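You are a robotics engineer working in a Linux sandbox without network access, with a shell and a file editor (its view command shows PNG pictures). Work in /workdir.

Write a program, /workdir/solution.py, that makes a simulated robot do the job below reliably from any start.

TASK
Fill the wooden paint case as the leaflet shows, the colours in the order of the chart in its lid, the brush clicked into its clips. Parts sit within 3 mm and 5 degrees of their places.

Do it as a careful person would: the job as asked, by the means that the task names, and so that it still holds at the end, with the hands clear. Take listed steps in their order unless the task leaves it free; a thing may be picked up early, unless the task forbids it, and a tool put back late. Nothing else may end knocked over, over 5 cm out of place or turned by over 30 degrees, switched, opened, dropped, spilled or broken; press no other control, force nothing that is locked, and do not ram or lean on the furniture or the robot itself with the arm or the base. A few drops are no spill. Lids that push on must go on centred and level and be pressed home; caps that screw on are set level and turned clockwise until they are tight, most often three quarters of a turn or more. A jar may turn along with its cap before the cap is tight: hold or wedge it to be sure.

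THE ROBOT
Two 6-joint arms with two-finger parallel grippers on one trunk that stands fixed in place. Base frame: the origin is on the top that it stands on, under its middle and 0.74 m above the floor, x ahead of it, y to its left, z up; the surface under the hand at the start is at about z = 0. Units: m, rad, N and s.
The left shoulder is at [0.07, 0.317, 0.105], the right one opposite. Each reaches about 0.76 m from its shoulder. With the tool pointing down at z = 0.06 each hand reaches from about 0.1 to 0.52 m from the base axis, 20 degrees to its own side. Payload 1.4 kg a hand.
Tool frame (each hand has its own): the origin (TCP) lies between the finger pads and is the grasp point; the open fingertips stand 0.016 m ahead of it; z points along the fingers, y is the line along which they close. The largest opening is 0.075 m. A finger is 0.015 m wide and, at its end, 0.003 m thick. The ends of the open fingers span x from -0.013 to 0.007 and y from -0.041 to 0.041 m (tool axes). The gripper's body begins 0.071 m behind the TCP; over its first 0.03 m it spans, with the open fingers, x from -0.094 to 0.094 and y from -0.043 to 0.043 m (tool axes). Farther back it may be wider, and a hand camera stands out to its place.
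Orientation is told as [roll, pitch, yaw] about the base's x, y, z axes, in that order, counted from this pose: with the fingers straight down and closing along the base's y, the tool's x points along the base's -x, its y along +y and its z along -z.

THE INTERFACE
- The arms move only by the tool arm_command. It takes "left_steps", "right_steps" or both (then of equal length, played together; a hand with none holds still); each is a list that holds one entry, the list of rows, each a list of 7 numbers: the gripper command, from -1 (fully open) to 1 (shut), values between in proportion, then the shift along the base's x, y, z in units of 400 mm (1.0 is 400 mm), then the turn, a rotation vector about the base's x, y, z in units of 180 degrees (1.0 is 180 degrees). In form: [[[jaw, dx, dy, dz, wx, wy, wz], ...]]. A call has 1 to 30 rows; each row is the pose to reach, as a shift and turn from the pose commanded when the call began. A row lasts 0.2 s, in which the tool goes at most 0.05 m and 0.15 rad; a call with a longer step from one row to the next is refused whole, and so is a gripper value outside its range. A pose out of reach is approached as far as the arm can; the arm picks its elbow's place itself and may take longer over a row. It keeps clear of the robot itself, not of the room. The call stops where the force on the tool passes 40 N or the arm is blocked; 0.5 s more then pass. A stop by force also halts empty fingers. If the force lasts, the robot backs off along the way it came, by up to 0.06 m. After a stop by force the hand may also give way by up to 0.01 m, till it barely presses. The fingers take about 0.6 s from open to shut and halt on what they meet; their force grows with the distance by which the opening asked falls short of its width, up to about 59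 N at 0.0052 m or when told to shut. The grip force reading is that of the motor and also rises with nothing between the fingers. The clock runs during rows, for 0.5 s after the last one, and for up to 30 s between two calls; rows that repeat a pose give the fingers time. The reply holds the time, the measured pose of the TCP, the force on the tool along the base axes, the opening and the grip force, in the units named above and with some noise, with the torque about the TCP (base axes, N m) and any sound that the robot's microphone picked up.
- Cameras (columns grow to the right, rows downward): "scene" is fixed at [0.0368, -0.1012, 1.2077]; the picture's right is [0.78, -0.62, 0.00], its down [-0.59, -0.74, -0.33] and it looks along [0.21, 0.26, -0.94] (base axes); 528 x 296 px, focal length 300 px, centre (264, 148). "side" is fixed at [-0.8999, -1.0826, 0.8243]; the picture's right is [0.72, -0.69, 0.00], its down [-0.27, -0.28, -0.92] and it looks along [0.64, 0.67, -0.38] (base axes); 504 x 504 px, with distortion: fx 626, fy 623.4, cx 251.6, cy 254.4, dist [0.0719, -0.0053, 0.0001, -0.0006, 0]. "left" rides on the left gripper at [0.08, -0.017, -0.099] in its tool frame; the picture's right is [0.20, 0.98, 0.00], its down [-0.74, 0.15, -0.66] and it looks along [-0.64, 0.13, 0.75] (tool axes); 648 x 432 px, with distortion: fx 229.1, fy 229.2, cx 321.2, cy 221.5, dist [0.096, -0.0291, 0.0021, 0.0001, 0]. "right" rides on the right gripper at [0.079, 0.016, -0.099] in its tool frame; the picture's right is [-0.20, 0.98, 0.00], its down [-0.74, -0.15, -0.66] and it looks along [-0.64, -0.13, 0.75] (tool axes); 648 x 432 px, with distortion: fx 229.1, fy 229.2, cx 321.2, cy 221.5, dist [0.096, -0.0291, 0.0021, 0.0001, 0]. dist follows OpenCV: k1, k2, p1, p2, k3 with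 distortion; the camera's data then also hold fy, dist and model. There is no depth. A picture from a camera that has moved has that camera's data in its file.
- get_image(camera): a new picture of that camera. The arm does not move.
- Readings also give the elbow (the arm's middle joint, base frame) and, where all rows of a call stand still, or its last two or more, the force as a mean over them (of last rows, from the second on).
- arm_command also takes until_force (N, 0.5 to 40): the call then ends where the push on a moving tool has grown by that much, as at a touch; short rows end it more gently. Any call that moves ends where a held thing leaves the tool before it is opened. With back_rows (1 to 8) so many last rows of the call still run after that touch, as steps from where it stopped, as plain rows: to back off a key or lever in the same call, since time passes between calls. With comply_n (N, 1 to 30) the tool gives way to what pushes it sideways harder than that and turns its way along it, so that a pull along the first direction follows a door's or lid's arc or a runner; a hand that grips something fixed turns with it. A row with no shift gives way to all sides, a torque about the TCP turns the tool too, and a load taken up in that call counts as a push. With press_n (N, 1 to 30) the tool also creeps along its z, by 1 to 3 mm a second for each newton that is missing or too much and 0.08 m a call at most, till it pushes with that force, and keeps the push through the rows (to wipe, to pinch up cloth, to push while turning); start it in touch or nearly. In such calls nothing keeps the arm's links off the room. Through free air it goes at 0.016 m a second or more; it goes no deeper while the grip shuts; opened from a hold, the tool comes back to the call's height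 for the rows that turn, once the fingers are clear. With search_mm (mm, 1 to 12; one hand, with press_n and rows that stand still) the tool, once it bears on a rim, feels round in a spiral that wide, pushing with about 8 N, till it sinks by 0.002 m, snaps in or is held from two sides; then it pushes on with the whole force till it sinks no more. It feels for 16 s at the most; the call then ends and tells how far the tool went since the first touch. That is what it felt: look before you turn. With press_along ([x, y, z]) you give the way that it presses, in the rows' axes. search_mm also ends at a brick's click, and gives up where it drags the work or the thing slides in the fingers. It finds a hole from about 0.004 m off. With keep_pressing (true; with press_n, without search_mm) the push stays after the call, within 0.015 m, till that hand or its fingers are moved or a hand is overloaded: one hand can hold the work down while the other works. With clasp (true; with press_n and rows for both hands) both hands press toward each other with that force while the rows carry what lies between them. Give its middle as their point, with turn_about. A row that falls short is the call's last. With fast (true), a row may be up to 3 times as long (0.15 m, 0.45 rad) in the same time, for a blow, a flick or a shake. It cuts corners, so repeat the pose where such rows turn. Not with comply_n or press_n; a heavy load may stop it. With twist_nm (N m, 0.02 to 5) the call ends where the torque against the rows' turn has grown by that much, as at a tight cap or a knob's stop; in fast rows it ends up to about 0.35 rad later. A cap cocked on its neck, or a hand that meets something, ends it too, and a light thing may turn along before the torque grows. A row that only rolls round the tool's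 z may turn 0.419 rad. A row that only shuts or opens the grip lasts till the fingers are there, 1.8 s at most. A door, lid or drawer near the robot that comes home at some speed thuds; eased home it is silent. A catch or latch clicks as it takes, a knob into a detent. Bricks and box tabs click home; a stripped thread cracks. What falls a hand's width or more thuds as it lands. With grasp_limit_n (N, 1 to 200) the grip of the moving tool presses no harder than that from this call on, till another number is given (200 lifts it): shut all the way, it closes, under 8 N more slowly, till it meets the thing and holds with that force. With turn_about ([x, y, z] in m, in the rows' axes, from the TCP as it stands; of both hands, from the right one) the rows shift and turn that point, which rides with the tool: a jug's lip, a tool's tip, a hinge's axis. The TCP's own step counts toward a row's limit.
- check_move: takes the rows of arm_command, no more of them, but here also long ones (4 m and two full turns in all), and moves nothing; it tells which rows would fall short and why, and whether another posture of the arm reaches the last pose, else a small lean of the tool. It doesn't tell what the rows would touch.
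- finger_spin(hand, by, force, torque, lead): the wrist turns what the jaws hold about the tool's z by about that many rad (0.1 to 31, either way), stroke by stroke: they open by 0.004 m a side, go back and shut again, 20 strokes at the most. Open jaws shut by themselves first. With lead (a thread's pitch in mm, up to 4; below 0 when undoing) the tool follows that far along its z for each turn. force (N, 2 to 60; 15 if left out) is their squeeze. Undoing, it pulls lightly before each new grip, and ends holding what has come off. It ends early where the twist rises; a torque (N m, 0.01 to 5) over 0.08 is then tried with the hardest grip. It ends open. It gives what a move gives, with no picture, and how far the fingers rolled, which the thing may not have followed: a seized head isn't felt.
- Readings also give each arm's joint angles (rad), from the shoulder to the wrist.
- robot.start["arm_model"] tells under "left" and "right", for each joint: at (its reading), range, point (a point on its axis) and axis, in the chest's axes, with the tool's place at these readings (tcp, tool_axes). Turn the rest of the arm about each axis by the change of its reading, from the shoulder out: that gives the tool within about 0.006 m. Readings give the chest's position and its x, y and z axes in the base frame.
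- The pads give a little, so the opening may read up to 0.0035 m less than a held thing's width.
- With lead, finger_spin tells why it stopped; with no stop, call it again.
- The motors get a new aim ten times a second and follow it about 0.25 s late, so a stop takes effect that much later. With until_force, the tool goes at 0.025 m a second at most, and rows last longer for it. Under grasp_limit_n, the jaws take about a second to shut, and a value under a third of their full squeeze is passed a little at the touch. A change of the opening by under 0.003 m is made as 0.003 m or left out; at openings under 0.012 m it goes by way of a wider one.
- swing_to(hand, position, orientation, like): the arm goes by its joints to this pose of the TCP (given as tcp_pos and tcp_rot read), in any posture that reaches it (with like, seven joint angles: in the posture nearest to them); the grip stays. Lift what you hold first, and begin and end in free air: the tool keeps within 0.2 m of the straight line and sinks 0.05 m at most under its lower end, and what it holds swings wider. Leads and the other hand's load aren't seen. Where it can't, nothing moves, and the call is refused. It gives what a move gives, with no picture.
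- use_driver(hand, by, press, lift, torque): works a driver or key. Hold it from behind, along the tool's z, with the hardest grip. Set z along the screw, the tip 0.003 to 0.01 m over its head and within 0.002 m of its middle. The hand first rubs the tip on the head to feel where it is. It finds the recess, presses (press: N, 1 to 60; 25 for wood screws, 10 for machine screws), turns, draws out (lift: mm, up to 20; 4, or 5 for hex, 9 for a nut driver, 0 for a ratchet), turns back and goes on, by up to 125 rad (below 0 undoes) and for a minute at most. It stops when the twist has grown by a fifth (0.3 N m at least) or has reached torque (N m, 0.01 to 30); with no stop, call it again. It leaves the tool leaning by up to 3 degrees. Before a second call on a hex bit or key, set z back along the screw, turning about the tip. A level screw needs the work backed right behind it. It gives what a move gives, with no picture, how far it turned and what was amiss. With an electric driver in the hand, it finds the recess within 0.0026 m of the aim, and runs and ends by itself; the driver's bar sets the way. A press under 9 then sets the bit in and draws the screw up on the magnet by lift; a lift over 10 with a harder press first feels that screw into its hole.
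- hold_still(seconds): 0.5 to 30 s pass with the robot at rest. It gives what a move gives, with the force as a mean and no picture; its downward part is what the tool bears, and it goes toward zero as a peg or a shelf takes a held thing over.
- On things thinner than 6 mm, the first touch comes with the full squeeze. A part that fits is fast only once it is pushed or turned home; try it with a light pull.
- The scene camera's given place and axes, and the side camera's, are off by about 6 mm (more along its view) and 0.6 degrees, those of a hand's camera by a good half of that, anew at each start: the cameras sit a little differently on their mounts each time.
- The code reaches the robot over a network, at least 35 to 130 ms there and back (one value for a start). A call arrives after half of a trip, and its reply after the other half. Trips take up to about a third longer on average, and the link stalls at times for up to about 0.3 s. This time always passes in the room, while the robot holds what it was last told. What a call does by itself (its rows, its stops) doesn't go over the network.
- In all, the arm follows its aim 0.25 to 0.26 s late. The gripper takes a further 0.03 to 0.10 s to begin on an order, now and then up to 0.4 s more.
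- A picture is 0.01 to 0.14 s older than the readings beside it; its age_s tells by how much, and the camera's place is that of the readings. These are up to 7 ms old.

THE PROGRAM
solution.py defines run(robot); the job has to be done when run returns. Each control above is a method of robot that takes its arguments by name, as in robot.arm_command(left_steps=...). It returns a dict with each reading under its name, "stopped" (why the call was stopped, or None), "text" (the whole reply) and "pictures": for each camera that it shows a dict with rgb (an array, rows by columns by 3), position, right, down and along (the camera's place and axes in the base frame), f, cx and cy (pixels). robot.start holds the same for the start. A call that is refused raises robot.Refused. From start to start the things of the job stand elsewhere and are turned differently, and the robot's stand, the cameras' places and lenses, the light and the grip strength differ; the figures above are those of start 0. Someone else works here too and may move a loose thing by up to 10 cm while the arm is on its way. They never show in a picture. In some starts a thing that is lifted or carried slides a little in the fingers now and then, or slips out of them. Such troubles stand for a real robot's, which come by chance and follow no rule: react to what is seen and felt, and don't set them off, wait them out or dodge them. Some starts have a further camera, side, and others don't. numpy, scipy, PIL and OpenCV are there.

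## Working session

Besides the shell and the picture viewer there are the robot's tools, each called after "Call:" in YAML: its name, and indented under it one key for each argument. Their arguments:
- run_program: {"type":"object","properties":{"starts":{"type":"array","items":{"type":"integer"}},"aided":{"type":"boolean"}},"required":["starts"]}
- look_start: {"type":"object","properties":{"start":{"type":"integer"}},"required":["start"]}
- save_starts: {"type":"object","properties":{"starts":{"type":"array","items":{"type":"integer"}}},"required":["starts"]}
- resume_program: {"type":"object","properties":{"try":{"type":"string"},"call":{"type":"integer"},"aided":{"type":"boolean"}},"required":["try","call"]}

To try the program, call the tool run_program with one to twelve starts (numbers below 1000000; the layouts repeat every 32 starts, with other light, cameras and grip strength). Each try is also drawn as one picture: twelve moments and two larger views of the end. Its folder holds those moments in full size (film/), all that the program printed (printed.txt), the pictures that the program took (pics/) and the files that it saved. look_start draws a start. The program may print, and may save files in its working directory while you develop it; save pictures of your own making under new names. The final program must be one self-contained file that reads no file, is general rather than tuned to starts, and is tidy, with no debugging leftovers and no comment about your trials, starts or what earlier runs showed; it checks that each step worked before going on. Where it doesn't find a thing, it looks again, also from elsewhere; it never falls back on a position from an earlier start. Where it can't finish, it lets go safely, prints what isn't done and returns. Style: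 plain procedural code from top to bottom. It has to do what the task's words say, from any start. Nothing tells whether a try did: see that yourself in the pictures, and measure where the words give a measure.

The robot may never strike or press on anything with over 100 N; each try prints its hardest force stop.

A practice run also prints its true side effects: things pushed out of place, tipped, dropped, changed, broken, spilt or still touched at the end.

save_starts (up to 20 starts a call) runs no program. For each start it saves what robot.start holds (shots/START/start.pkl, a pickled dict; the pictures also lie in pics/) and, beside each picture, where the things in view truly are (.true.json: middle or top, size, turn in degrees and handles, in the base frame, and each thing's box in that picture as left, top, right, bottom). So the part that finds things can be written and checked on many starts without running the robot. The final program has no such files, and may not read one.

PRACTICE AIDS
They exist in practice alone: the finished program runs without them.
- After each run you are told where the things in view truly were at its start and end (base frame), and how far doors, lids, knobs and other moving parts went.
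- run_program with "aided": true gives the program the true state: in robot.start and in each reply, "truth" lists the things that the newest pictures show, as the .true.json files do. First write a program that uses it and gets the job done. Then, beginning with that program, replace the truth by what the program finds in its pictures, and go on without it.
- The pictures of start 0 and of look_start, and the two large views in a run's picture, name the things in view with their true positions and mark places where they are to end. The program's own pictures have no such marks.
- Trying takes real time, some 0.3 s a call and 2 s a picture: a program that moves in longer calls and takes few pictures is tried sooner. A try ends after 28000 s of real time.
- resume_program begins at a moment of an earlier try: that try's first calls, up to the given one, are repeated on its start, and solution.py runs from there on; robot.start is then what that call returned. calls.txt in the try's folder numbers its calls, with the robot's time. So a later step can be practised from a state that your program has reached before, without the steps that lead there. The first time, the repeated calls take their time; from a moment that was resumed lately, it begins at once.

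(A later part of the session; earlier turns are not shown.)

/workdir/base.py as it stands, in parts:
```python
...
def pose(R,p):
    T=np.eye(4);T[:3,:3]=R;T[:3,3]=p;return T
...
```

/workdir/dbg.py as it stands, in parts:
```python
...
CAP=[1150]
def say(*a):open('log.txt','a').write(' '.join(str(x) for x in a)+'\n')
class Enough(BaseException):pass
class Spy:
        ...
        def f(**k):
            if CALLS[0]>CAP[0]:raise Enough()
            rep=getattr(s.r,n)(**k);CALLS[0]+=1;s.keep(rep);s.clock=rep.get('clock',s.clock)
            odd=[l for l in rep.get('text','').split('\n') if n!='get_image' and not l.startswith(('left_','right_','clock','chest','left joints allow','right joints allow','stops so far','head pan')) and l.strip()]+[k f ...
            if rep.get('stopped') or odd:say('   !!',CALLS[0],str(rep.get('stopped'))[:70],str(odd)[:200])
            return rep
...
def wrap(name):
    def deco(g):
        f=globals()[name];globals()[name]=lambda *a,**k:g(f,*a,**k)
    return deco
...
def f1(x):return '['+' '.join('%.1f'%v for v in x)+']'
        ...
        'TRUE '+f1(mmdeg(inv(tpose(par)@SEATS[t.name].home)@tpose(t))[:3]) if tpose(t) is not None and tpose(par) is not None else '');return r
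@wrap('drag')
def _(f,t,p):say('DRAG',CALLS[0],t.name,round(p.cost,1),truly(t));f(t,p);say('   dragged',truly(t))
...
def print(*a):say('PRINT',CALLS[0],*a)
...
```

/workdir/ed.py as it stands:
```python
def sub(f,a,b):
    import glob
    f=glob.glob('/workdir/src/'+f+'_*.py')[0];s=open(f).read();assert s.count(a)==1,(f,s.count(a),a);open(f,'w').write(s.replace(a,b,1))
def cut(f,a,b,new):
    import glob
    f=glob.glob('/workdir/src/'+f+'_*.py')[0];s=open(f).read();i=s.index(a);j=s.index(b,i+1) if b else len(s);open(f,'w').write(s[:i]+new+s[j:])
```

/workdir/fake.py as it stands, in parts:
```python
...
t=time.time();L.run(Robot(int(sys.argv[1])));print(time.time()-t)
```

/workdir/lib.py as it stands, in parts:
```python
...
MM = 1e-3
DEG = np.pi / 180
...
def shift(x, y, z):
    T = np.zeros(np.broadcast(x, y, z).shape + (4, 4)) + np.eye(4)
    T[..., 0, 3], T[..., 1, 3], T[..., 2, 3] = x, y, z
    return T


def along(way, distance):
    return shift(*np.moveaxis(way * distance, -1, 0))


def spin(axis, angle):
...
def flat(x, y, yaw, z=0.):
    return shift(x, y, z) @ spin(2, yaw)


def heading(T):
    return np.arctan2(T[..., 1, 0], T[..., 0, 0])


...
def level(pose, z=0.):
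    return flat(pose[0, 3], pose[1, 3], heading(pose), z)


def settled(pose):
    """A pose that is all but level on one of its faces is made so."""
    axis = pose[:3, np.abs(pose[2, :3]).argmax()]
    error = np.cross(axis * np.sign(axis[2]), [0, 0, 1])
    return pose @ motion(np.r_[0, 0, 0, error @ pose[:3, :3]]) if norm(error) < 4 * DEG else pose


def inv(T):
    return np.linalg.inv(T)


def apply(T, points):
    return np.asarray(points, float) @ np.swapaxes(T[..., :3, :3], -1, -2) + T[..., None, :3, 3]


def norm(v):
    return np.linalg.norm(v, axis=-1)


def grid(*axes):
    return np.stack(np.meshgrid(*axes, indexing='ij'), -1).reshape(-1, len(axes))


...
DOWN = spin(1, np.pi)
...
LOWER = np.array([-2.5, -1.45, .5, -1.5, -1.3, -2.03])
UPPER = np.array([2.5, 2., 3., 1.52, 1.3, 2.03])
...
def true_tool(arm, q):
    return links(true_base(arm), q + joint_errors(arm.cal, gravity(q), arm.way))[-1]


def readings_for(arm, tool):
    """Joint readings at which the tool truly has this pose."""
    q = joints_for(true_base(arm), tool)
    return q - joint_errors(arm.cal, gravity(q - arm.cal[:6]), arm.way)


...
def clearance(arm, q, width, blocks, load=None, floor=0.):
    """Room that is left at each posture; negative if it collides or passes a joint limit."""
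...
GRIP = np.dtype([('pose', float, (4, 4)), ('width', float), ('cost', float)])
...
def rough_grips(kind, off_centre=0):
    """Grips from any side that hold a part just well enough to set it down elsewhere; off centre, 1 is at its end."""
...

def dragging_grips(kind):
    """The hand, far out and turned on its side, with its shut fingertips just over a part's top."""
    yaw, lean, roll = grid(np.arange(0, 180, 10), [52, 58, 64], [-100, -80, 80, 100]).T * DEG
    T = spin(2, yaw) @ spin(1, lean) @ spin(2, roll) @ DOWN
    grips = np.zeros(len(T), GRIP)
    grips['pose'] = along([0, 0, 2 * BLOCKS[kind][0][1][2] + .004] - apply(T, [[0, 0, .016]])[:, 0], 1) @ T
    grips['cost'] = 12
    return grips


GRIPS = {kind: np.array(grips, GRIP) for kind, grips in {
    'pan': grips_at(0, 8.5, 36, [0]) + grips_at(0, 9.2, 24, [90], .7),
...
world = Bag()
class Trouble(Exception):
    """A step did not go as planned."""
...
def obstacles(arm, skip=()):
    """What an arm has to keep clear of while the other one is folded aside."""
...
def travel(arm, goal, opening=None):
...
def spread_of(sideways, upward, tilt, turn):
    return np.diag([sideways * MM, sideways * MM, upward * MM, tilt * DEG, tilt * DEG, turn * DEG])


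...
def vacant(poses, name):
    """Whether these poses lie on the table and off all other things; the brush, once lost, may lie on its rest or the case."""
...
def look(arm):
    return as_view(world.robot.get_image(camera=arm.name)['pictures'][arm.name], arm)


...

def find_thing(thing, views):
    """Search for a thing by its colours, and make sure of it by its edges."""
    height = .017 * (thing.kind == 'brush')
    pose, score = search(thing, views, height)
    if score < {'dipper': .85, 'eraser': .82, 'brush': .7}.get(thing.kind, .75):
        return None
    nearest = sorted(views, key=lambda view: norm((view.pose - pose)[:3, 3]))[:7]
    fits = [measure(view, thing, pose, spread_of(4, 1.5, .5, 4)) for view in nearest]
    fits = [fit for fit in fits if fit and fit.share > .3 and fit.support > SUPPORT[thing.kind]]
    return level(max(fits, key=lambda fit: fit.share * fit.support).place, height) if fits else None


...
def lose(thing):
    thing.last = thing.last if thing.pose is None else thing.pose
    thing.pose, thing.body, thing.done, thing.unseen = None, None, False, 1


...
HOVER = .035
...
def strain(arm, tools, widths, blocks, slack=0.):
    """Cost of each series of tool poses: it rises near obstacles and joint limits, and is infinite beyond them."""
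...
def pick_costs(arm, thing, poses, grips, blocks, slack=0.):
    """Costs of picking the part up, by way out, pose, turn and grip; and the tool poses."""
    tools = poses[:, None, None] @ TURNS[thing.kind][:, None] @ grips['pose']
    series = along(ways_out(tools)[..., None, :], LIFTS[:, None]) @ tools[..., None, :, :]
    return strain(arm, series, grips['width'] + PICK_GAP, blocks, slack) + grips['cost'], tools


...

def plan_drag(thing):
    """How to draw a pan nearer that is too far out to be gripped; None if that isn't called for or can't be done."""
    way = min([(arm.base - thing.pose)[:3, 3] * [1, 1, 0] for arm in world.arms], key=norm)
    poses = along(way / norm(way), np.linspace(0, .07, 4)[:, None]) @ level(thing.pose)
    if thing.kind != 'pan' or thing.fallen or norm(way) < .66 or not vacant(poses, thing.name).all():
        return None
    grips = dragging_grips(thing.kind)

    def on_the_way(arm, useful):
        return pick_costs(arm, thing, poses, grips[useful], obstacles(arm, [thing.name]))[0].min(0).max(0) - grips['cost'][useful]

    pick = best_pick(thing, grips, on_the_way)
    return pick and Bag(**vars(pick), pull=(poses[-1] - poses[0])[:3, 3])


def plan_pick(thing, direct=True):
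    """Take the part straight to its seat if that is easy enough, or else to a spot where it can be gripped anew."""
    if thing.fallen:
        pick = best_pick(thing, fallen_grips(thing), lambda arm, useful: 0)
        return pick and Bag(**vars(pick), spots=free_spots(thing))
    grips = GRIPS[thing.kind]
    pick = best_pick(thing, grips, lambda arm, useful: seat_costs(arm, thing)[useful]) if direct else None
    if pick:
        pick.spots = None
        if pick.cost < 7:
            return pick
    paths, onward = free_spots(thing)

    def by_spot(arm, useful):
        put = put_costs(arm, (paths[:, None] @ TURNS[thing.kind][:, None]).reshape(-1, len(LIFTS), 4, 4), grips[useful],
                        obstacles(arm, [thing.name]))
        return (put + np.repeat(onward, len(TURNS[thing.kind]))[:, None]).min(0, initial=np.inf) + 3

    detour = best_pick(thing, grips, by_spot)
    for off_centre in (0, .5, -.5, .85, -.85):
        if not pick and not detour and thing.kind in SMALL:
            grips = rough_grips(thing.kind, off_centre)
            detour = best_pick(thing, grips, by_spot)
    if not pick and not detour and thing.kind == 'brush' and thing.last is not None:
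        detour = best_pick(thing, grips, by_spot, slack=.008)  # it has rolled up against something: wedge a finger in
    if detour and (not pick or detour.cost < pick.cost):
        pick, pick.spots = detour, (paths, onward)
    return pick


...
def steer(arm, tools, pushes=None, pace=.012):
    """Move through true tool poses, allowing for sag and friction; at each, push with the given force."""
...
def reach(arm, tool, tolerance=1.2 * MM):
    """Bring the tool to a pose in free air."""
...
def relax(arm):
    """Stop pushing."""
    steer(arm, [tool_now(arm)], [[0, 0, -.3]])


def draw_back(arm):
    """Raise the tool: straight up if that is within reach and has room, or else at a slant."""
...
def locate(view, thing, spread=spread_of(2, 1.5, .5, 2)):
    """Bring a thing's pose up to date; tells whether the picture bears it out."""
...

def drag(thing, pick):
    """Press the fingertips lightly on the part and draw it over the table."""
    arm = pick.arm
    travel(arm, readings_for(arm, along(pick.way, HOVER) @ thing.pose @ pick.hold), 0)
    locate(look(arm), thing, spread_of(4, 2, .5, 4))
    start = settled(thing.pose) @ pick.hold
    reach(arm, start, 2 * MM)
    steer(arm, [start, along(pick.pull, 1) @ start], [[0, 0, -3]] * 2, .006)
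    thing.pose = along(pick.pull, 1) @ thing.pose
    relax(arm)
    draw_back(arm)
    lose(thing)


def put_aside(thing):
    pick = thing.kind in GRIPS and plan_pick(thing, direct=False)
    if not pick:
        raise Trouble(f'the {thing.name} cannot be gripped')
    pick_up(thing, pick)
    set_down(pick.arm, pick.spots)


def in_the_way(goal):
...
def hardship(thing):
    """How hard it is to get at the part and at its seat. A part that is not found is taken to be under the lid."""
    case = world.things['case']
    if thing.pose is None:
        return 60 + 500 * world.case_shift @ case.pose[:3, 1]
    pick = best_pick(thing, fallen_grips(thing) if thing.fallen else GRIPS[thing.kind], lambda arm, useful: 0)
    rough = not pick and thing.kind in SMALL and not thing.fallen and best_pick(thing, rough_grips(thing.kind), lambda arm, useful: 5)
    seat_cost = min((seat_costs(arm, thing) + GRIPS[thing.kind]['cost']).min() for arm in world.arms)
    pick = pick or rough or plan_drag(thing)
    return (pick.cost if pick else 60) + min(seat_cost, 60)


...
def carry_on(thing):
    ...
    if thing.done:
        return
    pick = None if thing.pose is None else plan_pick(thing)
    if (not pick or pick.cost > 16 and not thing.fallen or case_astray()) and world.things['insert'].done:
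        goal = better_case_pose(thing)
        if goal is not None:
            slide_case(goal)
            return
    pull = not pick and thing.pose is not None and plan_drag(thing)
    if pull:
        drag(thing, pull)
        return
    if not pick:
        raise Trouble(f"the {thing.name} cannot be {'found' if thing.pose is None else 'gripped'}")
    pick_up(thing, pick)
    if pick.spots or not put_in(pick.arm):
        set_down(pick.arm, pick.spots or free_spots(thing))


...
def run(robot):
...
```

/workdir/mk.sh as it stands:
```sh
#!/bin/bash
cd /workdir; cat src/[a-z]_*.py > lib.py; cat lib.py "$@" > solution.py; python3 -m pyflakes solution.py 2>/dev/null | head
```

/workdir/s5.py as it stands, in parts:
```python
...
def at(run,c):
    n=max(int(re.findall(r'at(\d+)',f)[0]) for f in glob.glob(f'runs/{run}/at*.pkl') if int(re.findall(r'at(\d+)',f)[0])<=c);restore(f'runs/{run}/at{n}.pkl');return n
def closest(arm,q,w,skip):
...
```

```bash
cd /workdir && cat > e7.py <<'EOF'
from ed import *
sub('h',"""def find_thing(thing, views):""","""def shows_pan(fit):
    \"\"\"Whether a pan stands where a picture seems to show a dipper's rim.\"\"\"
    ray = apply(fit.pose, [[0, 0, .034]])[0]
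    return any(norm(np.cross(apply(pan.seen, [[0, 0, .016]])[0], ray)) < .012 * norm(ray) for pan in fit.view.pans)


def find_thing(thing, views):""")
sub('h',"""    return level(max(fits, key=lambda fit: fit.share * fit.support).place, height) if fits else None
""","""    if len(fits) <= 2 * sum(shows_pan(fit) for fit in fits if thing.kind == 'dipper'):
        return None
    return level(max(fits, key=lambda fit: fit.share * fit.support).place, height)
""")
sub('j',"""""","""""") if 0 else None
sub('z',"""    if not pick:
        raise Trouble(f"the {thing.name} cannot be {'found' if thing.pose is None else 'gripped'}")
""","""    if not pick:
        trouble = Trouble(f"the {thing.name} cannot be {'found' if thing.pose is None else 'gripped'}")
        if thing.pose is not None:
            lose(thing)
        raise trouble
""")
EOF
python3 e7.py && ./mk.sh && cat > y10.py <<'EOF'
from s5 import *
for run,c in(('022_start88',524),('022_start120',525),('022_start88',730)):
    at(run,c);t=world.things['black'];a=world.arms[0];world.things['leaflet'].pose=flat(.875,.38,-44*DEG);world.things['second dipper'].pose=flat(.72,.172,0)
    out=(t.pose-a.base)[:3,3]*[1,1,0];print(run,c,norm(out).round(3),world.case_shift*1e3,LOWER[2]/DEG,UPPER[2]/DEG);out/=norm(out);h=np.arctan2(out[1],out[0])
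    G=grid(np.arange(-30,31,5),np.arange(44,70,2),np.arange(-180,180,10))*DEG
    R=spin(2,h+G[:,0])@spin(1,-G[:,1])@spin(2,G[:,2])@DOWN
    for z in(.013,.010):
      for beyond in(0,.01,.015,.02,.025,.03):
        tip=t.pose[:3,3]*[1,1,0]+out*beyond+[0,0,z]
        T=along(tip-apply(R,[[0,0,.016]])[:,0],1)@R;q=readings_for(a,T);room=clearance(a,q,np.zeros(len(q)),obstacles(a,['black']));k=room.argmax()
        print('  z',z,'beyond',beyond,'n',(room>0).sum(),'room',(room[k]*1e3).round(1),G[k]/DEG,q[k]/DEG if room[k]>-.5 else '')
EOF
python3 y10.py | cut -c1-130
```

```text
022_start88 524 0.731 [ 20.5 -37.2   0. ] 28.64788975654116 171.88733853924697
  z 0.013 beyond 0 n 66 room 10.4 [-10.  60.  90.] [ 20.3  75.4  35.3  12.6  14.2 -78. ]
  z 0.013 beyond 0.01 n 30 room 10.3 [-10.  64.  90.] [ 20.4  77.6  34.4   7.2  14.8 -78.9]
  z 0.013 beyond 0.015 n 17 room 8.0 [-10.  68.  70.] [ 20.1  79.4  31.2   4.3  15.1 -60.2]
  z 0.013 beyond 0.02 n 9 room 6.6 [-5. 66. 90.] [ 19.1  77.7  36.3   2.5   9.3 -82.2]
  z 0.013 beyond 0.025 n 3 room 5.8 [-5. 66. 90.] [ 19.   81.   29.5   6.    9.3 -82.2]
  z 0.013 beyond 0.03 n 0 room -2.9 [-30.  68. -90.] [ 17.9  80.4  31.6   6.4  31.4 107.9]
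  z 0.01 beyond 0 n 59 room 7.4 [-10.  60.  90.] [ 20.3  75.6  35.5  12.1  14.2 -78. ]
  z 0.01 beyond 0.01 n 26 room 7.3 [-10.  64.  90.] [ 20.4  77.9  34.5   6.8  14.8 -78.9]
  z 0.01 beyond 0.015 n 17 room 6.5 [-5. 64. 90.] [ 19.1  76.5  37.5   4.5   9.2 -81.9]
  z 0.01 beyond 0.02 n 8 room 6.0 [-5. 64. 90.] [ 19.   79.6  31.1   7.7   9.1 -81.9]
  z 0.01 beyond 0.025 n 3 room 4.9 [-5. 66. 90.] [ 19.   81.3  29.6   5.6   9.3 -82.2]
  z 0.01 beyond 0.03 n 0 room -3.0 [-30.  68. -90.] [ 17.9  80.7  31.7   6.   31.4 107.9]
022_start120 525 0.727 [ -2.6 -41.8   0. ] 28.64788975654116 171.88733853924697
  z 0.013 beyond 0 n 45 room 10.4 [-15.  62.  90.] [ 21.5  76.9  33.5  11.7  20.1 -75.1]
  z 0.013 beyond 0.01 n 16 room 8.0 [-15.  68.  70.] [ 21.2  79.7  30.2   5.8  20.9 -57.5]
  z 0.013 beyond 0.015 n 9 room 5.0 [-10.  66.  90.] [ 20.3  77.3  36.8   3.   15.3 -79.4]
  z 0.013 beyond 0.02 n 3 room 5.1 [-10.  66.  90.] [ 20.3  80.4  30.3   6.2  15.2 -79.5]
  z 0.013 beyond 0.025 n 0 room -5.0 [-5. 68. 90.] [ 19.   77.6  38.1  -1.4   9.6 -82.5]
  z 0.013 beyond 0.03 n 0 room -4.7 [-5. 68. 90.] [ 18.9  80.6  32.1   1.6   9.6 -82.5]
  z 0.01 beyond 0 n 42 room 7.4 [-15.  62.  90.] [ 21.5  77.1  33.8  11.2  20.1 -75.1]
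  z 0.01 beyond 0.01 n 15 room 5.0 [-15.  68.  70.] [ 21.2  80.   30.3   5.4  20.9 -57.5]
  z 0.01 beyond 0.015 n 8 room 4.9 [-10.  66.  90.] [ 20.3  77.6  36.8   2.6  15.3 -79.4]
  z 0.01 beyond 0.02 n 3 room 4.9 [-10.  66.  90.] [ 20.3  80.7  30.4   5.8  15.2 -79.5]
  z 0.01 beyond 0.025 n 0 room -4.8 [-5. 68. 90.] [ 19.   78.   38.1  -1.8   9.6 -82.5]
  z 0.01 beyond 0.03 n 0 room -4.4 [-5. 68. 90.] [ 18.9  80.9  32.1   1.3   9.6 -82.5]
022_start88 730 0.727 [-36.   25.6   0. ] 28.64788975654116 171.88733853924697
  z 0.013 beyond 0 n 0 room -21.1 [15. 54. 70.] [ 13.5  73.5  31.3  24.2 -12.4 -75.5]
  z 0.013 beyond 0.01 n 0 room -29.5 [  15.   64. -110.] [  5.   78.   36.7   5.4 -21.2 102.5]
  z 0.013 beyond 0.015 n 0 room -29.7 [  10.   64. -120.] [  6.5  75.   44.6  -0.5 -15.4 115.7]
  z 0.013 beyond 0.02 n 0 room -30.1 [ 25.  68. 100.] [   9.8   71.7   51.7   -6.7  -26.6 -108.1]
  z 0.013 beyond 0.025 n 0 room -34.0 [ -5.  68. -90.] [10.3 73.1 47.8 -6.8  1.7 94.1]
  z 0.013 beyond 0.03 n 0 room -34.6 [-10.  66. 120.] [  19.7   81.7   32.5    2.8   14.8 -109.6]
  z 0.01 beyond 0 n 0 room -23.0 [15. 52. 80.] [ 13.7  74.1  30.5  26.3 -11.9 -85.8]
  z 0.01 beyond 0.01 n 0 room -29.6 [  15.   64. -120.] [  5.1  76.9  41.1   2.1 -21.  112.6]
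  z 0.01 beyond 0.015 n 0 room -30.2 [ 15.  68. 100.] [  12.9   69.2   58.2  -12.6  -14.6 -102.5]
  z 0.01 beyond 0.02 n 0 room -30.9 [ -5.  68. -90.] [10.2 71.7 51.4 -9.   1.6 94.1]
  z 0.01 beyond 0.025 n 0 room -34.9 [ -5.  68. -90.] [10.3 73.5 47.8 -7.1  1.7 94.1]
  z 0.01 beyond 0.03 n 0 room -34.8 [-10.  66. 120.] [  19.7   82.1   32.4    2.5   14.8 -109.6]
```

```bash
cd /workdir && cat > e7.py <<'EOF'
from ed import *
cut('c',"def dragging_grips(kind):","GRIPS = {kind","")
cut('i',"def plan_drag(thing):","def plan_pick(",'''def plan_sweep(thing):
    """How to sweep a pan nearer that is too far out to be gripped; None if that isn't called for or can't be done.

    The hand lies on its side with the shut fingers beside the pan, and their edge pushes it across and inward.
    """
    arm = min(world.arms, key=lambda arm: norm((arm.base - thing.pose)[:3, 3]))
    x, y = (thing.pose - arm.base)[:2, 3]
    if thing.kind != 'pan' or thing.fallen or np.hypot(x, y) < .66:
        return None
    yaw, lean, side = grid(np.arange(-20, 21, 5) * DEG, np.arange(52, 67, 2) * DEG, [-1, 1]).T[..., None]
    forward, across, height = np.array([[8, 33, 35], [8, 33, 6], [4, 18, 6], [-12, -12, 6], [-28, -42, 6]]).T * MM
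    frames = flat(*thing.pose[:2, 3], np.arctan2(y, x) + yaw)
    tools = frames @ shift(forward, side * across, height) @ spin(1, -lean) @ spin(2, side * np.pi / 2) @ DOWN @ shift(0, 0, -.016)
    ends = (frames @ shift(-.032, side * -.06, 0))[:, 0]
    cost = strain(arm, tools, 0, obstacles(arm, [thing.name])) + 12 + 100 * (norm((ends - arm.base)[:, :2, 3]) - .68)
    cost[~vacant(ends, thing.name)] = np.inf
    k = cost.argmin()
    return Bag(arm=arm, cost=cost[k], tools=tools[k], end=ends[k]) if np.isfinite(cost[k]) else None


''')
cut('j',"def drag(thing, pick):","def put_aside(",'''def sweep(thing, plan):
    """Push a pan over the table; it has to be found again afterward."""
    arm, planned = plan.arm, thing.pose
    travel(arm, readings_for(arm, plan.tools[0]), 0)
    locate(look(arm), thing, spread_of(4, 2, .5, 4))
    tools = along((thing.pose - planned)[:3, 3] * [1, 1, 0], 1) @ plan.tools
    reach(arm, tools[1], 2 * MM)
    steer(arm, tools[2:], pace=.006)
    thing.pose = plan.end
    lose(thing)
    draw_back(arm)


''')
sub('j',"or plan_drag(thing)","or plan_sweep(thing)")
sub('z',"""    pull = not pick and thing.pose is not None and plan_drag(thing)
    if pull:
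        drag(thing, pull)
        return
""","""    plan = not pick and thing.pose is not None and plan_sweep(thing)
    if plan:
        sweep(thing, plan)
        return
""")
EOF
python3 e7.py && ./mk.sh && sed -i "s/@wrap('drag')/@wrap('sweep')/" dbg.py && cat > y10.py <<'EOF'
from s5 import *
for run,c in(('022_start88',110),('022_start88',524),('022_start120',525),('022_start88',730)):
    at(run,c);t=world.things['black'];a=world.arms[0];world.things['leaflet'].pose=flat(.875,.38,-44*DEG);world.things['second dipper'].pose=flat(.72,.172,0)
    if t.pose is None:continue
    p=plan_sweep(t);print(run,c,world.case_shift*1e3,t.pose[:2,3]*1e3,p and (round(p.cost,1),p.end[:2,3]*1e3,norm((p.end-a.base)[:2,3]).round(3),readings_for(a,p.tools[1])/DEG,'x',p.tools[1][:3,0]*10,'move',(p.tools[-1]-p.tools[1])[:3,3]*1e3))
    if p:
        for k in range(3):
            t.pose=shift(*p.end[:3,3])@spin(2,heading(t.pose));r=plan_pick(t);print('    then',t.pose[:2,3]*1e3,r and round(r.cost,1))
            p=plan_sweep(t)
            if r or not p:break
EOF
python3 y10.py
```

```text
022_start88 524 [ 20.5 -37.2   0. ] [773.7 458.6] None
022_start120 525 [ -2.6 -41.8   0. ] [769.6 460.1] None
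022_start88 730 [-36.   25.6   0. ] [770.1 456.4] None
```

```bash
cd /workdir && cat > y11.py <<'EOF'
from s5 import *
for run,c in(('022_start88',524),('022_start120',525)):
    at(run,c);thing=world.things['black'];arm=world.arms[0];world.things['leaflet'].pose=flat(.875,.38,-44*DEG);world.things['second dipper'].pose=flat(.72,.172,0)
    x, y = (thing.pose - arm.base)[:2, 3]
    G=grid(np.arange(-30, 31, 5) * DEG, np.arange(48, 69, 2) * DEG, [-1, 1],[60*DEG,75*DEG,90*DEG,105*DEG]);yaw, lean, side,roll = G.T[..., None]
    forward, across, height = np.array([[8, 33, 35], [8, 33, 6], [4, 18, 6], [-4,3,6],[-12, -12, 6], [-28, -42, 6]]).T * MM
    frames = flat(*thing.pose[:2, 3], np.arctan2(y, x) + yaw)
    tools = frames @ shift(forward, side * across, height) @ spin(1, -lean) @ spin(2, side * roll) @ DOWN @ shift(0, 0, -.016)
    q=readings_for(arm,tools.reshape(-1,4,4));room=clearance(arm,q,0,obstacles(arm,['black'])).reshape(len(G),-1)
    for s in(-1,1):
        for n in(4,5,6):
            m=np.where(G[:,2]==s,room[:,:n].min(1),-9);k=m.argmax();print(run[-3:],s,n,(G[k,[0,1,3]]/DEG),room[k]*1e3)
        j=room[k].argmin();print('    ',q.reshape(len(G),-1,6)[k,j]/DEG,closest(arm,q.reshape(len(G),-1,6)[k,j],0,['black'])[:2])
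    print(vacant((frames[::88]@shift(-.032,.06,0))[:,0],'black'),vacant((frames[::88]@shift(-.032,-.06,0))[:,0],'black'))
EOF
python3 y11.py
```

```text
t88 -1 4 [-30.  68.  90.] [-26.8 -27.2 -16.   -2.6  -2.6  -2.6]
t88 -1 5 [-30.  68.  90.] [-26.8 -27.2 -16.   -2.6  -2.6  -2.6]
t88 -1 6 [-30.  68.  90.] [-26.8 -27.2 -16.   -2.6  -2.6  -2.6]
     [ 14.8  65.6  63.8 -11.9  28.7 106.3] [(-27.2, 'body', 'case', 9, [-96, 23, -270]), (-25.7, 'body', 'case', 6, [-96, 23, -270])]
t88 1 4 [-5. 62. 90.] [ 30.    3.4   3.4   3.4  -2.3 -22. ]
t88 1 5 [-5. 66. 90.] [ 29.9   0.9   0.9   0.9  -0.8 -22.5]
t88 1 6 [-10.  68.  90.] [26.4 -2.6 -2.6 -2.6 -2.6 -7.4]
     [ 17.3  62.1  71.9 -19.2  12.5 -81.3] [(-7.4, 'body', 'case', 6, [-28, -2, -239]), (-7.4, 'body', 'case', 9, [-28, -2, -239])]
[ True  True  True  True  True  True  True  True  True  True  True  True  True] [ True  True  True  True  True  True  True  True  True  True  True  True  True]
120 -1 4 [-30.  54.  75.] [   -3.6   -22.8   -22.8   -15.9 -1000.  -1000. ]
120 -1 5 [-30.  58.  60.] [   -4.8   -24.8   -22.3   -13.7    -3.6 -1000. ]
120 -1 6 [-25.  56.  60.] [ -5.  -23.9 -24.8 -19.4 -10.4   0.8]
     [13.9 73.2 33.1 22.6 20.8 78.3] [(-24.8, 'body', 'case', 8, [-89, -43, -310]), (-24.8, 'body', 'case', 9, [-89, -43, -310])]
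120 1 4 [-10.  66.  90.] [ 27.8   0.9   0.9   0.9   0.9 -19.3]
120 1 5 [-10.  66.  90.] [ 27.8   0.9   0.9   0.9   0.9 -19.3]
120 1 6 [-10.  68.  90.] [ 26.4  -2.6  -2.6  -2.6  -2.6 -18.4]
     [ 17.2  61.5  73.  -19.8  12.6 -81.3] [(-18.4, 'body', 'case', 6, [-20, -19, -279]), (-18.4, 'body', 'case', 9, [-20, -19, -279])]
[ True  True  True  True  True  True  True  True  True  True  True  True  True] [ True  True  True  True  True  True  True  True  True  True  True  True  True]
```

```bash
cd /workdir && cat > y12.py <<'EOF'
from s5 import *
for run,c in(('022_start88',524),('022_start120',525)):
    at(run,c);t=world.things['black'];arm=world.arms[0];world.things['leaflet'].pose=flat(.875,.38,-44*DEG);world.things['second dipper'].pose=flat(.72,.172,0)
    x,y=(t.pose-arm.base)[:2,3];F=flat(*t.pose[:2,3],np.arctan2(y,x));print(run,heading(t.pose)/DEG,heading(F)/DEG)
    G=np.concatenate([rough_grips('pan',o) for o in(0,.5,-.5,.85,-.85)]);G=G[np.abs(G['pose'][:,2,2])<.85]
    for across in(-.02,0,.02,.04):
        row=[]
        for inw in(0,.01,.02,.03,.04,.05):
            P=shift(*(F@shift(-inw,across,0))[:3,3])@spin(2,heading(t.pose));row.append(pick_costs(arm,t,P[None],G,obstacles(arm,['black']))[0].min())
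        print('  across',across,np.array(row))
EOF
python3 y12.py
```

```text
022_start88 73.38289233188623 12.528174345454481
  across -0.02 [inf inf inf inf 8.  5.1]
  across 0 [inf inf inf inf 8.1 5.1]
  across 0.02 [inf inf inf inf 8.4 5.2]
  across 0.04 [inf inf inf inf inf 5.6]
022_start120 70.90443216456737 12.714523146052928
  across -0.02 [inf inf inf inf 7.8 5.1]
  across 0 [inf inf inf inf 7.9 5.1]
  across 0.02 [inf inf inf inf 8.  5.2]
  across 0.04 [inf inf inf inf 8.8 5.6]
```

```bash
cd /workdir && for f in c_grips i_plan j_handle; do cp src_022/$f.py src/; done && cat > e7.py <<'EOF'
from ed import *
cut('c',"def dragging_grips(kind):","GRIPS = {kind",'''def hooking_grips():
    """The hand, far out and turned on its side, with its shut fingertips past the far edge of a pan's top."""
    yaw, lean, roll, past = grid(np.arange(2.5, 180, 5) * DEG, np.arange(57, 67, 3) * DEG, [-np.pi / 2, np.pi / 2], [7, 4, 1]).T
    T = spin(2, yaw) @ spin(1, lean) @ spin(2, roll) @ DOWN
    out = -np.minimum(12 / np.abs(np.cos(yaw)), 18 / np.sin(yaw)) - past
    grips = np.zeros(len(T), GRIP)
    grips['pose'] = shift(out * np.cos(yaw) * MM, out * np.sin(yaw) * MM, .016) @ T @ shift(0, 0, -.016)
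    grips['cost'] = 16 - .6 * past
    return grips


''')
sub('i',"grips = dragging_grips(thing.kind)","grips = hooking_grips()")
sub('i',"np.linspace(0, .07, 4)","np.linspace(0, .06, 4)")
cut('j',"def drag(thing, pick):","def put_aside(",'''def drag(thing, pick):
    """Hook the fingertips over a pan and draw it over the table; it has to be found again afterward."""
    arm = pick.arm
    travel(arm, readings_for(arm, along(pick.way, HOVER) @ thing.pose @ pick.hold), 0)
    locate(look(arm), thing, spread_of(4, 2, .5, 4))
    start = settled(thing.pose) @ pick.hold
    reach(arm, shift(0, 0, 7 * MM) @ start, 2 * MM)
    steer(arm, [start], [[0, 0, -PRESS[0]]], .006)
    steer(arm, along(pick.pull, np.linspace(.2, 1, 5)[:, None]) @ start, [[0, 0, -PRESS[0]]] * 5, .005)
    thing.pose = along(pick.pull, .5) @ thing.pose
    lose(thing)
    relax(arm)
    draw_back(arm)


''')
sub('z',"""    plan = not pick and thing.pose is not None and plan_sweep(thing)
    if plan:
        sweep(thing, plan)
        return
""","""    pull = not pick and thing.pose is not None and plan_drag(thing)
    if pull:
        drag(thing, pull)
        return
""")
EOF
python3 e7.py && sed -i "s/@wrap('sweep')/@wrap('drag')/" dbg.py && cat > t11.py <<'EOF'

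PRESS=[2];CAP[0]=420;NDRAG=[0]
SEATS={n:SEATS[n] for n in ['insert','black','second dipper']+[n for n in SEATS if n not in('insert','black','second dipper')]}
@wrap('drag')
def _(f,t,p):
    k=int(abs(world.robot.start['pictures']['scene']['position'][0])*1e4)
    PRESS[0]=[1,2.5,5][(k+NDRAG[0])%3];NDRAG[0]+=1;n=len(JL);P=t.pose
    f(t,p);say('   press',PRESS[0],'past',f1(apply(p.hold,[[0,0,.016]])[0]*1e3),[f1(apply(inv(P)@true_tool(p.arm,j[3]),[[0,0,.016]])[0]*1e3) for j in JL[n:]][-5:-2])
@wrap('carry_on')
def _(f,t):
    if t.name not in('insert','black','second dipper'):raise Enough()
    f(t)
EOF
./mk.sh dbg.py t11.py && cat > y10.py <<'EOF'
from s5 import *
for run,c in(('022_start88',524),('022_start120',525),('022_start88',730)):
    at(run,c);t=world.things['black'];a=world.arms[0];world.things['leaflet'].pose=flat(.875,.38,-44*DEG);world.things['second dipper'].pose=flat(.72,.172,0)
    p=plan_drag(t);print(run,c,world.case_shift*1e3,t.pose[:2,3]*1e3,p and (round(p.cost,1),p.grip['cost'],readings_for(a,t.pose@p.hold)/DEG,(apply(t.pose@p.hold,[[0,0,.016]])[0]-t.pose[:3,3])*1e3,p.pull*1e3))
EOF
python3 y10.py; timeout 280 python3 fake.py 24 2>&1 | tail -3; grep -A12 CRASH log.txt | tail -14
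```

```text
022_start88 524 [ 20.5 -37.2   0. ] [773.7 458.6] (16.7, 15.4, array([ 19.3,  78.8,  33.2,   4.6,  11. , -81.4]), array([20.4,  2.1, 16. ]), array([-58.6, -13. ,   0. ]))
022_start120 525 [ -2.6 -41.8   0. ] [769.6 460.1] (20.9, 15.4, array([ 19.8,  79.2,  32.1,   5.5,  14.1, -80. ]), array([20.4,  1.2, 16. ]), array([-58.5, -13.2,   0. ]))
022_start88 730 [-36.   25.6   0. ] [770.1 456.4] None
162.32921814918518
```

Call:
run_program:
  starts: [152,184,216]
  aided: true

```text
start 152: the program ran to its end; ended at 1205 s after 404 calls; force stops 0; side effects: none; picture: runs/023_start152/film.png
truly, at the start (base frame, m): wooden paint case middle [0.433, 0.256, 0.013], turned -63.0 degrees; white pan insert middle [0.259, -0.175, 0.016], turned -71.0 degrees; yellow paint pan middle [0.361, 0.576, 0.008], turned -51.0 degrees; orange paint pan middle [0.22, 0.238, 0.008], turned -151.0 degrees; red paint pan middle [0.188, 0.359, 0.008], turned 85.0 degrees; pink paint pan middle [0.63, 0.163, 0.008], turned -163.0 degrees; purple paint pan middle [0.129, 0.077, 0.008], turned 130.0 degrees; blue paint pan middle [0.537, 0.484, 0.008], turned 13.0 degrees; teal paint pan middle [0.635, 0.478, 0.008], turned -48.0 degrees; green paint pan middle [0.438, -0.017, 0.008], turned 121.0 degrees; gold paint pan middle [0.606, 0.352, 0.008], turned -155.0 degrees; beige paint pan middle [0.437, 0.629, 0.008], turned -49.0 degrees; brown paint pan middle [0.267, 0.031, 0.008], turned -140.0 degrees; grey paint pan middle [0.52, 0.423, 0.008], turned -123.0 degrees; black paint pan middle [0.759, 0.471, 0.008], turned -108.0 degrees; white paint pan middle [0.335, 0.062, 0.008], turned 89.0 degrees
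truly, at the end (base frame, m): wooden paint case middle [0.414, 0.294, 0.013], turned -62.0 degrees; white pan insert middle [0.398, 0.322, 0.023], turned -62.0 degrees; yellow paint pan middle [0.361, 0.576, 0.008], turned -51.0 degrees; orange paint pan middle [0.22, 0.238, 0.008], turned -151.0 degrees; red paint pan middle [0.188, 0.359, 0.008], turned 85.0 degrees; pink paint pan middle [0.63, 0.163, 0.008], turned -163.0 degrees; purple paint pan middle [0.129, 0.077, 0.008], turned 130.0 degrees; blue paint pan middle [0.537, 0.484, 0.008], turned 13.0 degrees; teal paint pan middle [0.635, 0.478, 0.008], turned -48.0 degrees; green paint pan middle [0.438, -0.017, 0.008], turned 121.0 degrees; gold paint pan middle [0.606, 0.352, 0.008], turned -155.0 degrees; beige paint pan middle [0.437, 0.629, 0.008], turned -49.0 degrees; brown paint pan middle [0.267, 0.031, 0.008], turned -140.0 degrees; grey paint pan middle [0.52, 0.423, 0.008], turned -123.0 degrees; black paint pan middle [0.394, 0.251, 0.018], turned 118.0 degrees; white paint pan middle [0.335, 0.062, 0.008], turned 89.0 degrees

start 184: the program ran to its end; ended at 640 s after 278 calls; force stops 0; side effects: none; picture: runs/023_start184/film.png
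truly, at the start (base frame, m): wooden paint case middle [0.433, 0.256, 0.013], turned -63.0 degrees; white pan insert middle [0.259, -0.175, 0.016], turned -71.0 degrees; yellow paint pan middle [0.361, 0.576, 0.008], turned -51.0 degrees; orange paint pan middle [0.22, 0.238, 0.008], turned -151.0 degrees; red paint pan middle [0.188, 0.359, 0.008], turned 85.0 degrees; pink paint pan middle [0.63, 0.163, 0.008], turned -163.0 degrees; purple paint pan middle [0.129, 0.077, 0.008], turned 130.0 degrees; blue paint pan middle [0.537, 0.484, 0.008], turned 13.0 degrees; teal paint pan middle [0.635, 0.478, 0.008], turned -48.0 degrees; green paint pan middle [0.438, -0.017, 0.008], turned 121.0 degrees; gold paint pan middle [0.606, 0.352, 0.008], turned -155.0 degrees; beige paint pan middle [0.437, 0.629, 0.008], turned -49.0 degrees; brown paint pan middle [0.267, 0.031, 0.008], turned -140.0 degrees; grey paint pan middle [0.52, 0.423, 0.008], turned -123.0 degrees; black paint pan middle [0.759, 0.471, 0.008], turned -108.0 degrees; white paint pan middle [0.335, 0.062, 0.008], turned 89.0 degrees
truly, at the end (base frame, m): wooden paint case middle [0.435, 0.299, 0.013], turned -64.0 degrees; white pan insert middle [0.422, 0.329, 0.023], turned -64.0 degrees; yellow paint pan middle [0.361, 0.576, 0.008], turned -51.0 degrees; orange paint pan middle [0.22, 0.238, 0.008], turned -151.0 degrees; red paint pan middle [0.188, 0.359, 0.008], turned 85.0 degrees; pink paint pan middle [0.63, 0.163, 0.008], turned -163.0 degrees; purple paint pan middle [0.129, 0.077, 0.008], turned 130.0 degrees; blue paint pan middle [0.537, 0.484, 0.008], turned 13.0 degrees; teal paint pan middle [0.635, 0.478, 0.008], turned -48.0 degrees; green paint pan middle [0.438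, -0.017, 0.008], turned 121.0 degrees; gold paint pan middle [0.606, 0.352, 0.008], turned -155.0 degrees; beige paint pan middle [0.437, 0.629, 0.008], turned -49.0 degrees; brown paint pan middle [0.267, 0.031, 0.008], turned -140.0 degrees; grey paint pan middle [0.52, 0.423, 0.008], turned -123.0 degrees; black paint pan middle [0.414, 0.258, 0.018], turned 116.0 degrees; white paint pan middle [0.335, 0.062, 0.008], turned 89.0 degrees

start 216: the program ran to its end; ended at 1072 s after 421 calls; force stops 0; side effects: pc rack is still touched; picture: runs/023_start216/film.png
truly, at the start (base frame, m): wooden paint case middle [0.433, 0.256, 0.013], turned -63.0 degrees; white pan insert middle [0.259, -0.175, 0.016], turned -71.0 degrees; yellow paint pan middle [0.361, 0.576, 0.008], turned -51.0 degrees; orange paint pan middle [0.22, 0.238, 0.008], turned -151.0 degrees; red paint pan middle [0.188, 0.359, 0.008], turned 85.0 degrees; pink paint pan middle [0.63, 0.163, 0.008], turned -163.0 degrees; purple paint pan middle [0.129, 0.077, 0.008], turned 130.0 degrees; blue paint pan middle [0.537, 0.484, 0.008], turned 13.0 degrees; teal paint pan middle [0.635, 0.478, 0.008], turned -48.0 degrees; green paint pan middle [0.438, -0.017, 0.008], turned 121.0 degrees; gold paint pan middle [0.606, 0.352, 0.008], turned -155.0 degrees; beige paint pan middle [0.437, 0.629, 0.008], turned -49.0 degrees; brown paint pan middle [0.267, 0.031, 0.008], turned -140.0 degrees; grey paint pan middle [0.52, 0.423, 0.008], turned -123.0 degrees; black paint pan middle [0.759, 0.471, 0.008], turned -108.0 degrees; white paint pan middle [0.335, 0.062, 0.008], turned 89.0 degrees
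truly, at the end (base frame, m): wooden paint case middle [0.436, 0.296, 0.013], turned -63.0 degrees; white pan insert middle [0.422, 0.326, 0.023], turned -63.0 degrees; yellow paint pan middle [0.361, 0.576, 0.008], turned -51.0 degrees; orange paint pan middle [0.22, 0.238, 0.008], turned -151.0 degrees; red paint pan middle [0.188, 0.359, 0.008], turned 85.0 degrees; pink paint pan middle [0.63, 0.163, 0.008], turned -163.0 degrees; purple paint pan middle [0.129, 0.077, 0.008], turned 130.0 degrees; blue paint pan middle [0.537, 0.484, 0.008], turned 13.0 degrees; teal paint pan middle [0.635, 0.478, 0.008], turned -48.0 degrees; green paint pan middle [0.438, -0.017, 0.008], turned 121.0 degrees; gold paint pan middle [0.606, 0.352, 0.008], turned -155.0 degrees; beige paint pan middle [0.437, 0.629, 0.008], turned -49.0 degrees; brown paint pan middle [0.267, 0.031, 0.008], turned -140.0 degrees; grey paint pan middle [0.52, 0.423, 0.008], turned -123.0 degrees; black paint pan middle [0.416, 0.255, 0.018], turned 117.0 degrees; white paint pan middle [0.335, 0.062, 0.008], turned 89.0 degrees
```

```bash
cd /workdir; for s in 152 184 216; do echo "== $s"; grep -E "PRINT|DRAG|dragged|press|SLIDE|LOST|DOWN|FALLEN|^second|^black|^DONE|CAP|missing|SEEK|IN second|seat second" runs/023_start$s/log.txt | sed -E 's/in case frame.*//' | cut -c1-150 | head -48; done
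```

```text
== 152
  views 28 missing ['rest', 'second dipper', 'brush'] clock 299.9 calls 83 cpu 50 MB 184
black call 103 None 0.8s
SLIDE 103 [84.0 0.0 -0.0 0.0 0.0 0.0] []
black call 127 None 1.3s
DRAG 127 black 14.2 true [0.759, 0.471, 0.008] tilt 0 
   LOST black (0.97, 1.0)
   dragged true [0.705, 0.457, 0.008] tilt 0 
   press 1 past [16.7 -18.3 16.0] ['[12.2 -22.6 22.1]', '[13.0 -23.6 16.1]', '[-17.5 26.1 16.9]']
   SEEK black 135
black call 137 ('left', 10.7, 'w', 39, 'lean', -48, '', 'via spot') 1.7s
SLIDE 137 [-125.9 0.0 0.2 -0.0 0.0 -0.0] []
black call 169 ('left', 10.7, 'w', 39, 'lean', -48, '', 'via spot') 1.6s
   LOST black (0.29, 1.0)
   c188 DOWN black False true [0.191, 0.002, 0.008] tilt 0 
   SEEK black 188
black call 190 ('left', 1.1, 'w', 36, 'lean', 0, '', '') 0.2s
PRINT 199 the left arm stopped in row 5 (left hand): the held thing left the tool; the commanded pose is now the measured one
   LOST black (0.99, 1.0)
   SEEK black 201
   c208 FALLEN black on_table 0.63 ('[195.6 -13.1 0.0]', 'up', '[0.0 0.0 1.0]') last [196.1 -0.8 37.8] true [0.191, -0.008, 0.008] tilt 0 
black call 208 ('left', 1.1, 'w', 36, 'lean', 0, '', '') 0.2s
   SEEK second dipper 229
PRINT 250 the second dipper cannot be found
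   SEEK second dipper 251
PRINT 277 the second dipper cannot be found
   SEEK second dipper 278
PRINT 299 the second dipper cannot be found
   SEEK second dipper 300
PRINT 319 the second dipper cannot be found
   SEEK second dipper 320
PRINT 340 the second dipper cannot be found
   SEEK second dipper 341
PRINT 363 the second dipper cannot be found
   SEEK second dipper 364
PRINT 385 the second dipper cannot be found
   SEEK second dipper 386
PRINT 403 the second dipper cannot be found
CAP
  views 37 missing ['second dipper'] clock 1205.4 calls 404 cpu 176 MB 211
DONE 2 ['second dipper', 'yellow', 'orange', 'red', 'pink', 'purple', 'blue', 'teal', 'green', 'gold', 'beige', 'brown', 'grey', 'white', 'first dippe
== 184
  views 28 missing ['rest', 'second dipper', 'brush'] clock 235.8 calls 75 cpu 50 MB 186
black call 97 None 1.1s
SLIDE 97 [84.0 -0.0 0.0 0.0 0.0 -0.0] []
black call 121 None 1.6s
DRAG 121 black 17.4 true [0.759, 0.471, 0.008] tilt 0 
   LOST black (0.92, 0.91)
   dragged true [0.702, 0.455, 0.008] tilt 0 
   press 2.5 past [12.6 -16.4 16.0] ['[9.5 -16.1 22.2]', '[10.6 -17.7 16.4]', '[-19.1 33.4 17.2]']
   SEEK black 132
black call 134 ('left', 10.9, 'w', 39, 'lean', -48, '', 'via spot') 1.7s
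SLIDE 134 [-40.0 0.3 0.1 -0.0 -0.0 -0.0] []
black call 152 ('left', 11.1, 'w', 39, 'lean', -48, '', 'via spot') 1.3s
   LOST black (0.36, 1.0)
   c174 DOWN black False true [0.157, -0.028, 0.008] tilt 0 
   SEEK black 174
black call 176 ('left', 1.1, 'w', 36, 'lean', 0, '', '') 0.2s
   SEEK second dipper 204
second dipper call 209 None 3.1s
SLIDE 209 [-80.5 21.4 -0.1 0.0 -0.0 -0.0] []
second dipper call 234 ('left', 11.2, 'w', 41, 'lean', -45, '', 'via spot') 2.9s
   c253 DOWN second dipper False 
second dipper call 253 ('left', 0.1, 'w', 40, 'lean', 0, '', '') 1.3s
   c274 IN second dipper [0.5 1.7 0.4] ok
   c278 seat second dipper True n1  0.83/1.00 [-0.2 0.4 0.7 0.1 1.6] 0.83/1.00 [-1.6 0.7 0.5 0.5 3.7] 
CAP
  views 41 missing [] clock 639.4 calls 278 cpu 122 MB 211
DONE 3 ['yellow', 'orange', 'red', 'pink', 'purple', 'blue', 'teal', 'green', 'gold', 'beige', 'brown', 'grey', 'white', 'first dipper', 'eraser', 'br
== 216
  views 28 missing ['rest', 'second dipper', 'brush'] clock 283.5 calls 81 cpu 51 MB 185
black call 117 None 1.0s
SLIDE 117 [84.0 0.0 -0.2 -0.0 -0.0 -0.0] []
black call 142 None 1.5s
DRAG 142 black 14.9 true [0.759, 0.471, 0.008] tilt 0 
   LOST black (0.97, 0.77)
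   dragged true [0.704, 0.456, 0.008] tilt 0 
   press 5 past [16.3 -21.2 16.0] ['[16.7 -24.4 21.1]', '[16.4 -24.0 14.0]', '[-14.3 26.0 14.5]']
   SEEK black 152
black call 154 ('left', 10.9, 'w', 39, 'lean', -48, '', 'via spot') 1.8s
SLIDE 154 [-126.5 -1.0 0.4 -0.0 -0.0 0.0] []
black call 188 ('left', 11.0, 'w', 39, 'lean', -48, '', 'via spot') 0.9s
   LOST black (0.4, 1.0)
   c206 DOWN black False true [0.157, 0.002, 0.008] tilt 0 
   SEEK black 206
black call 208 ('left', 1.1, 'w', 36, 'lean', 0, '', '') 0.2s
   SEEK second dipper 233
PRINT 255 the second dipper cannot be found
   SEEK second dipper 256
PRINT 276 the second dipper cannot be found
   SEEK second dipper 277
second dipper call 287 ('left', 17.0, 'w', 40, 'lean', -43, '', 'via spot') 2.8s
SLIDE 287 [44.2 -40.9 0.0 -0.0 -0.0 -0.0] []
second dipper call 311 None 3.5s
SLIDE 311 [-32.8 57.6 0.0 0.0 0.0 0.0] []
second dipper call 333 ('left', 17.1, 'w', 40, 'lean', -43, '', 'via spot') 2.7s
SLIDE 333 [37.6 -60.1 0.0 0.0 0.0 -0.0] []
second dipper call 358 None 3.3s
SLIDE 358 [-33.0 59.0 -0.0 -0.0 0.0 -0.0] []
second dipper call 380 ('left', 17.1, 'w', 40, 'lean', -43, '', 'via spot') 2.3s
SLIDE 380 [37.2 -61.3 0.0 -0.0 0.0 -0.0] []
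second dipper call 403 None 3.3s
SLIDE 403 [-34.1 59.8 -0.0 0.0 -0.0 0.0] []
CAP
  views 42 missing [] clock 1072.5 calls 421 cpu 252 MB 210
DONE 2 ['second dipper', 'yellow', 'orange', 'red', 'pink', 'purple', 'blue', 'teal', 'green', 'gold', 'beige', 'brown', 'grey', 'white', 'first dippe
```

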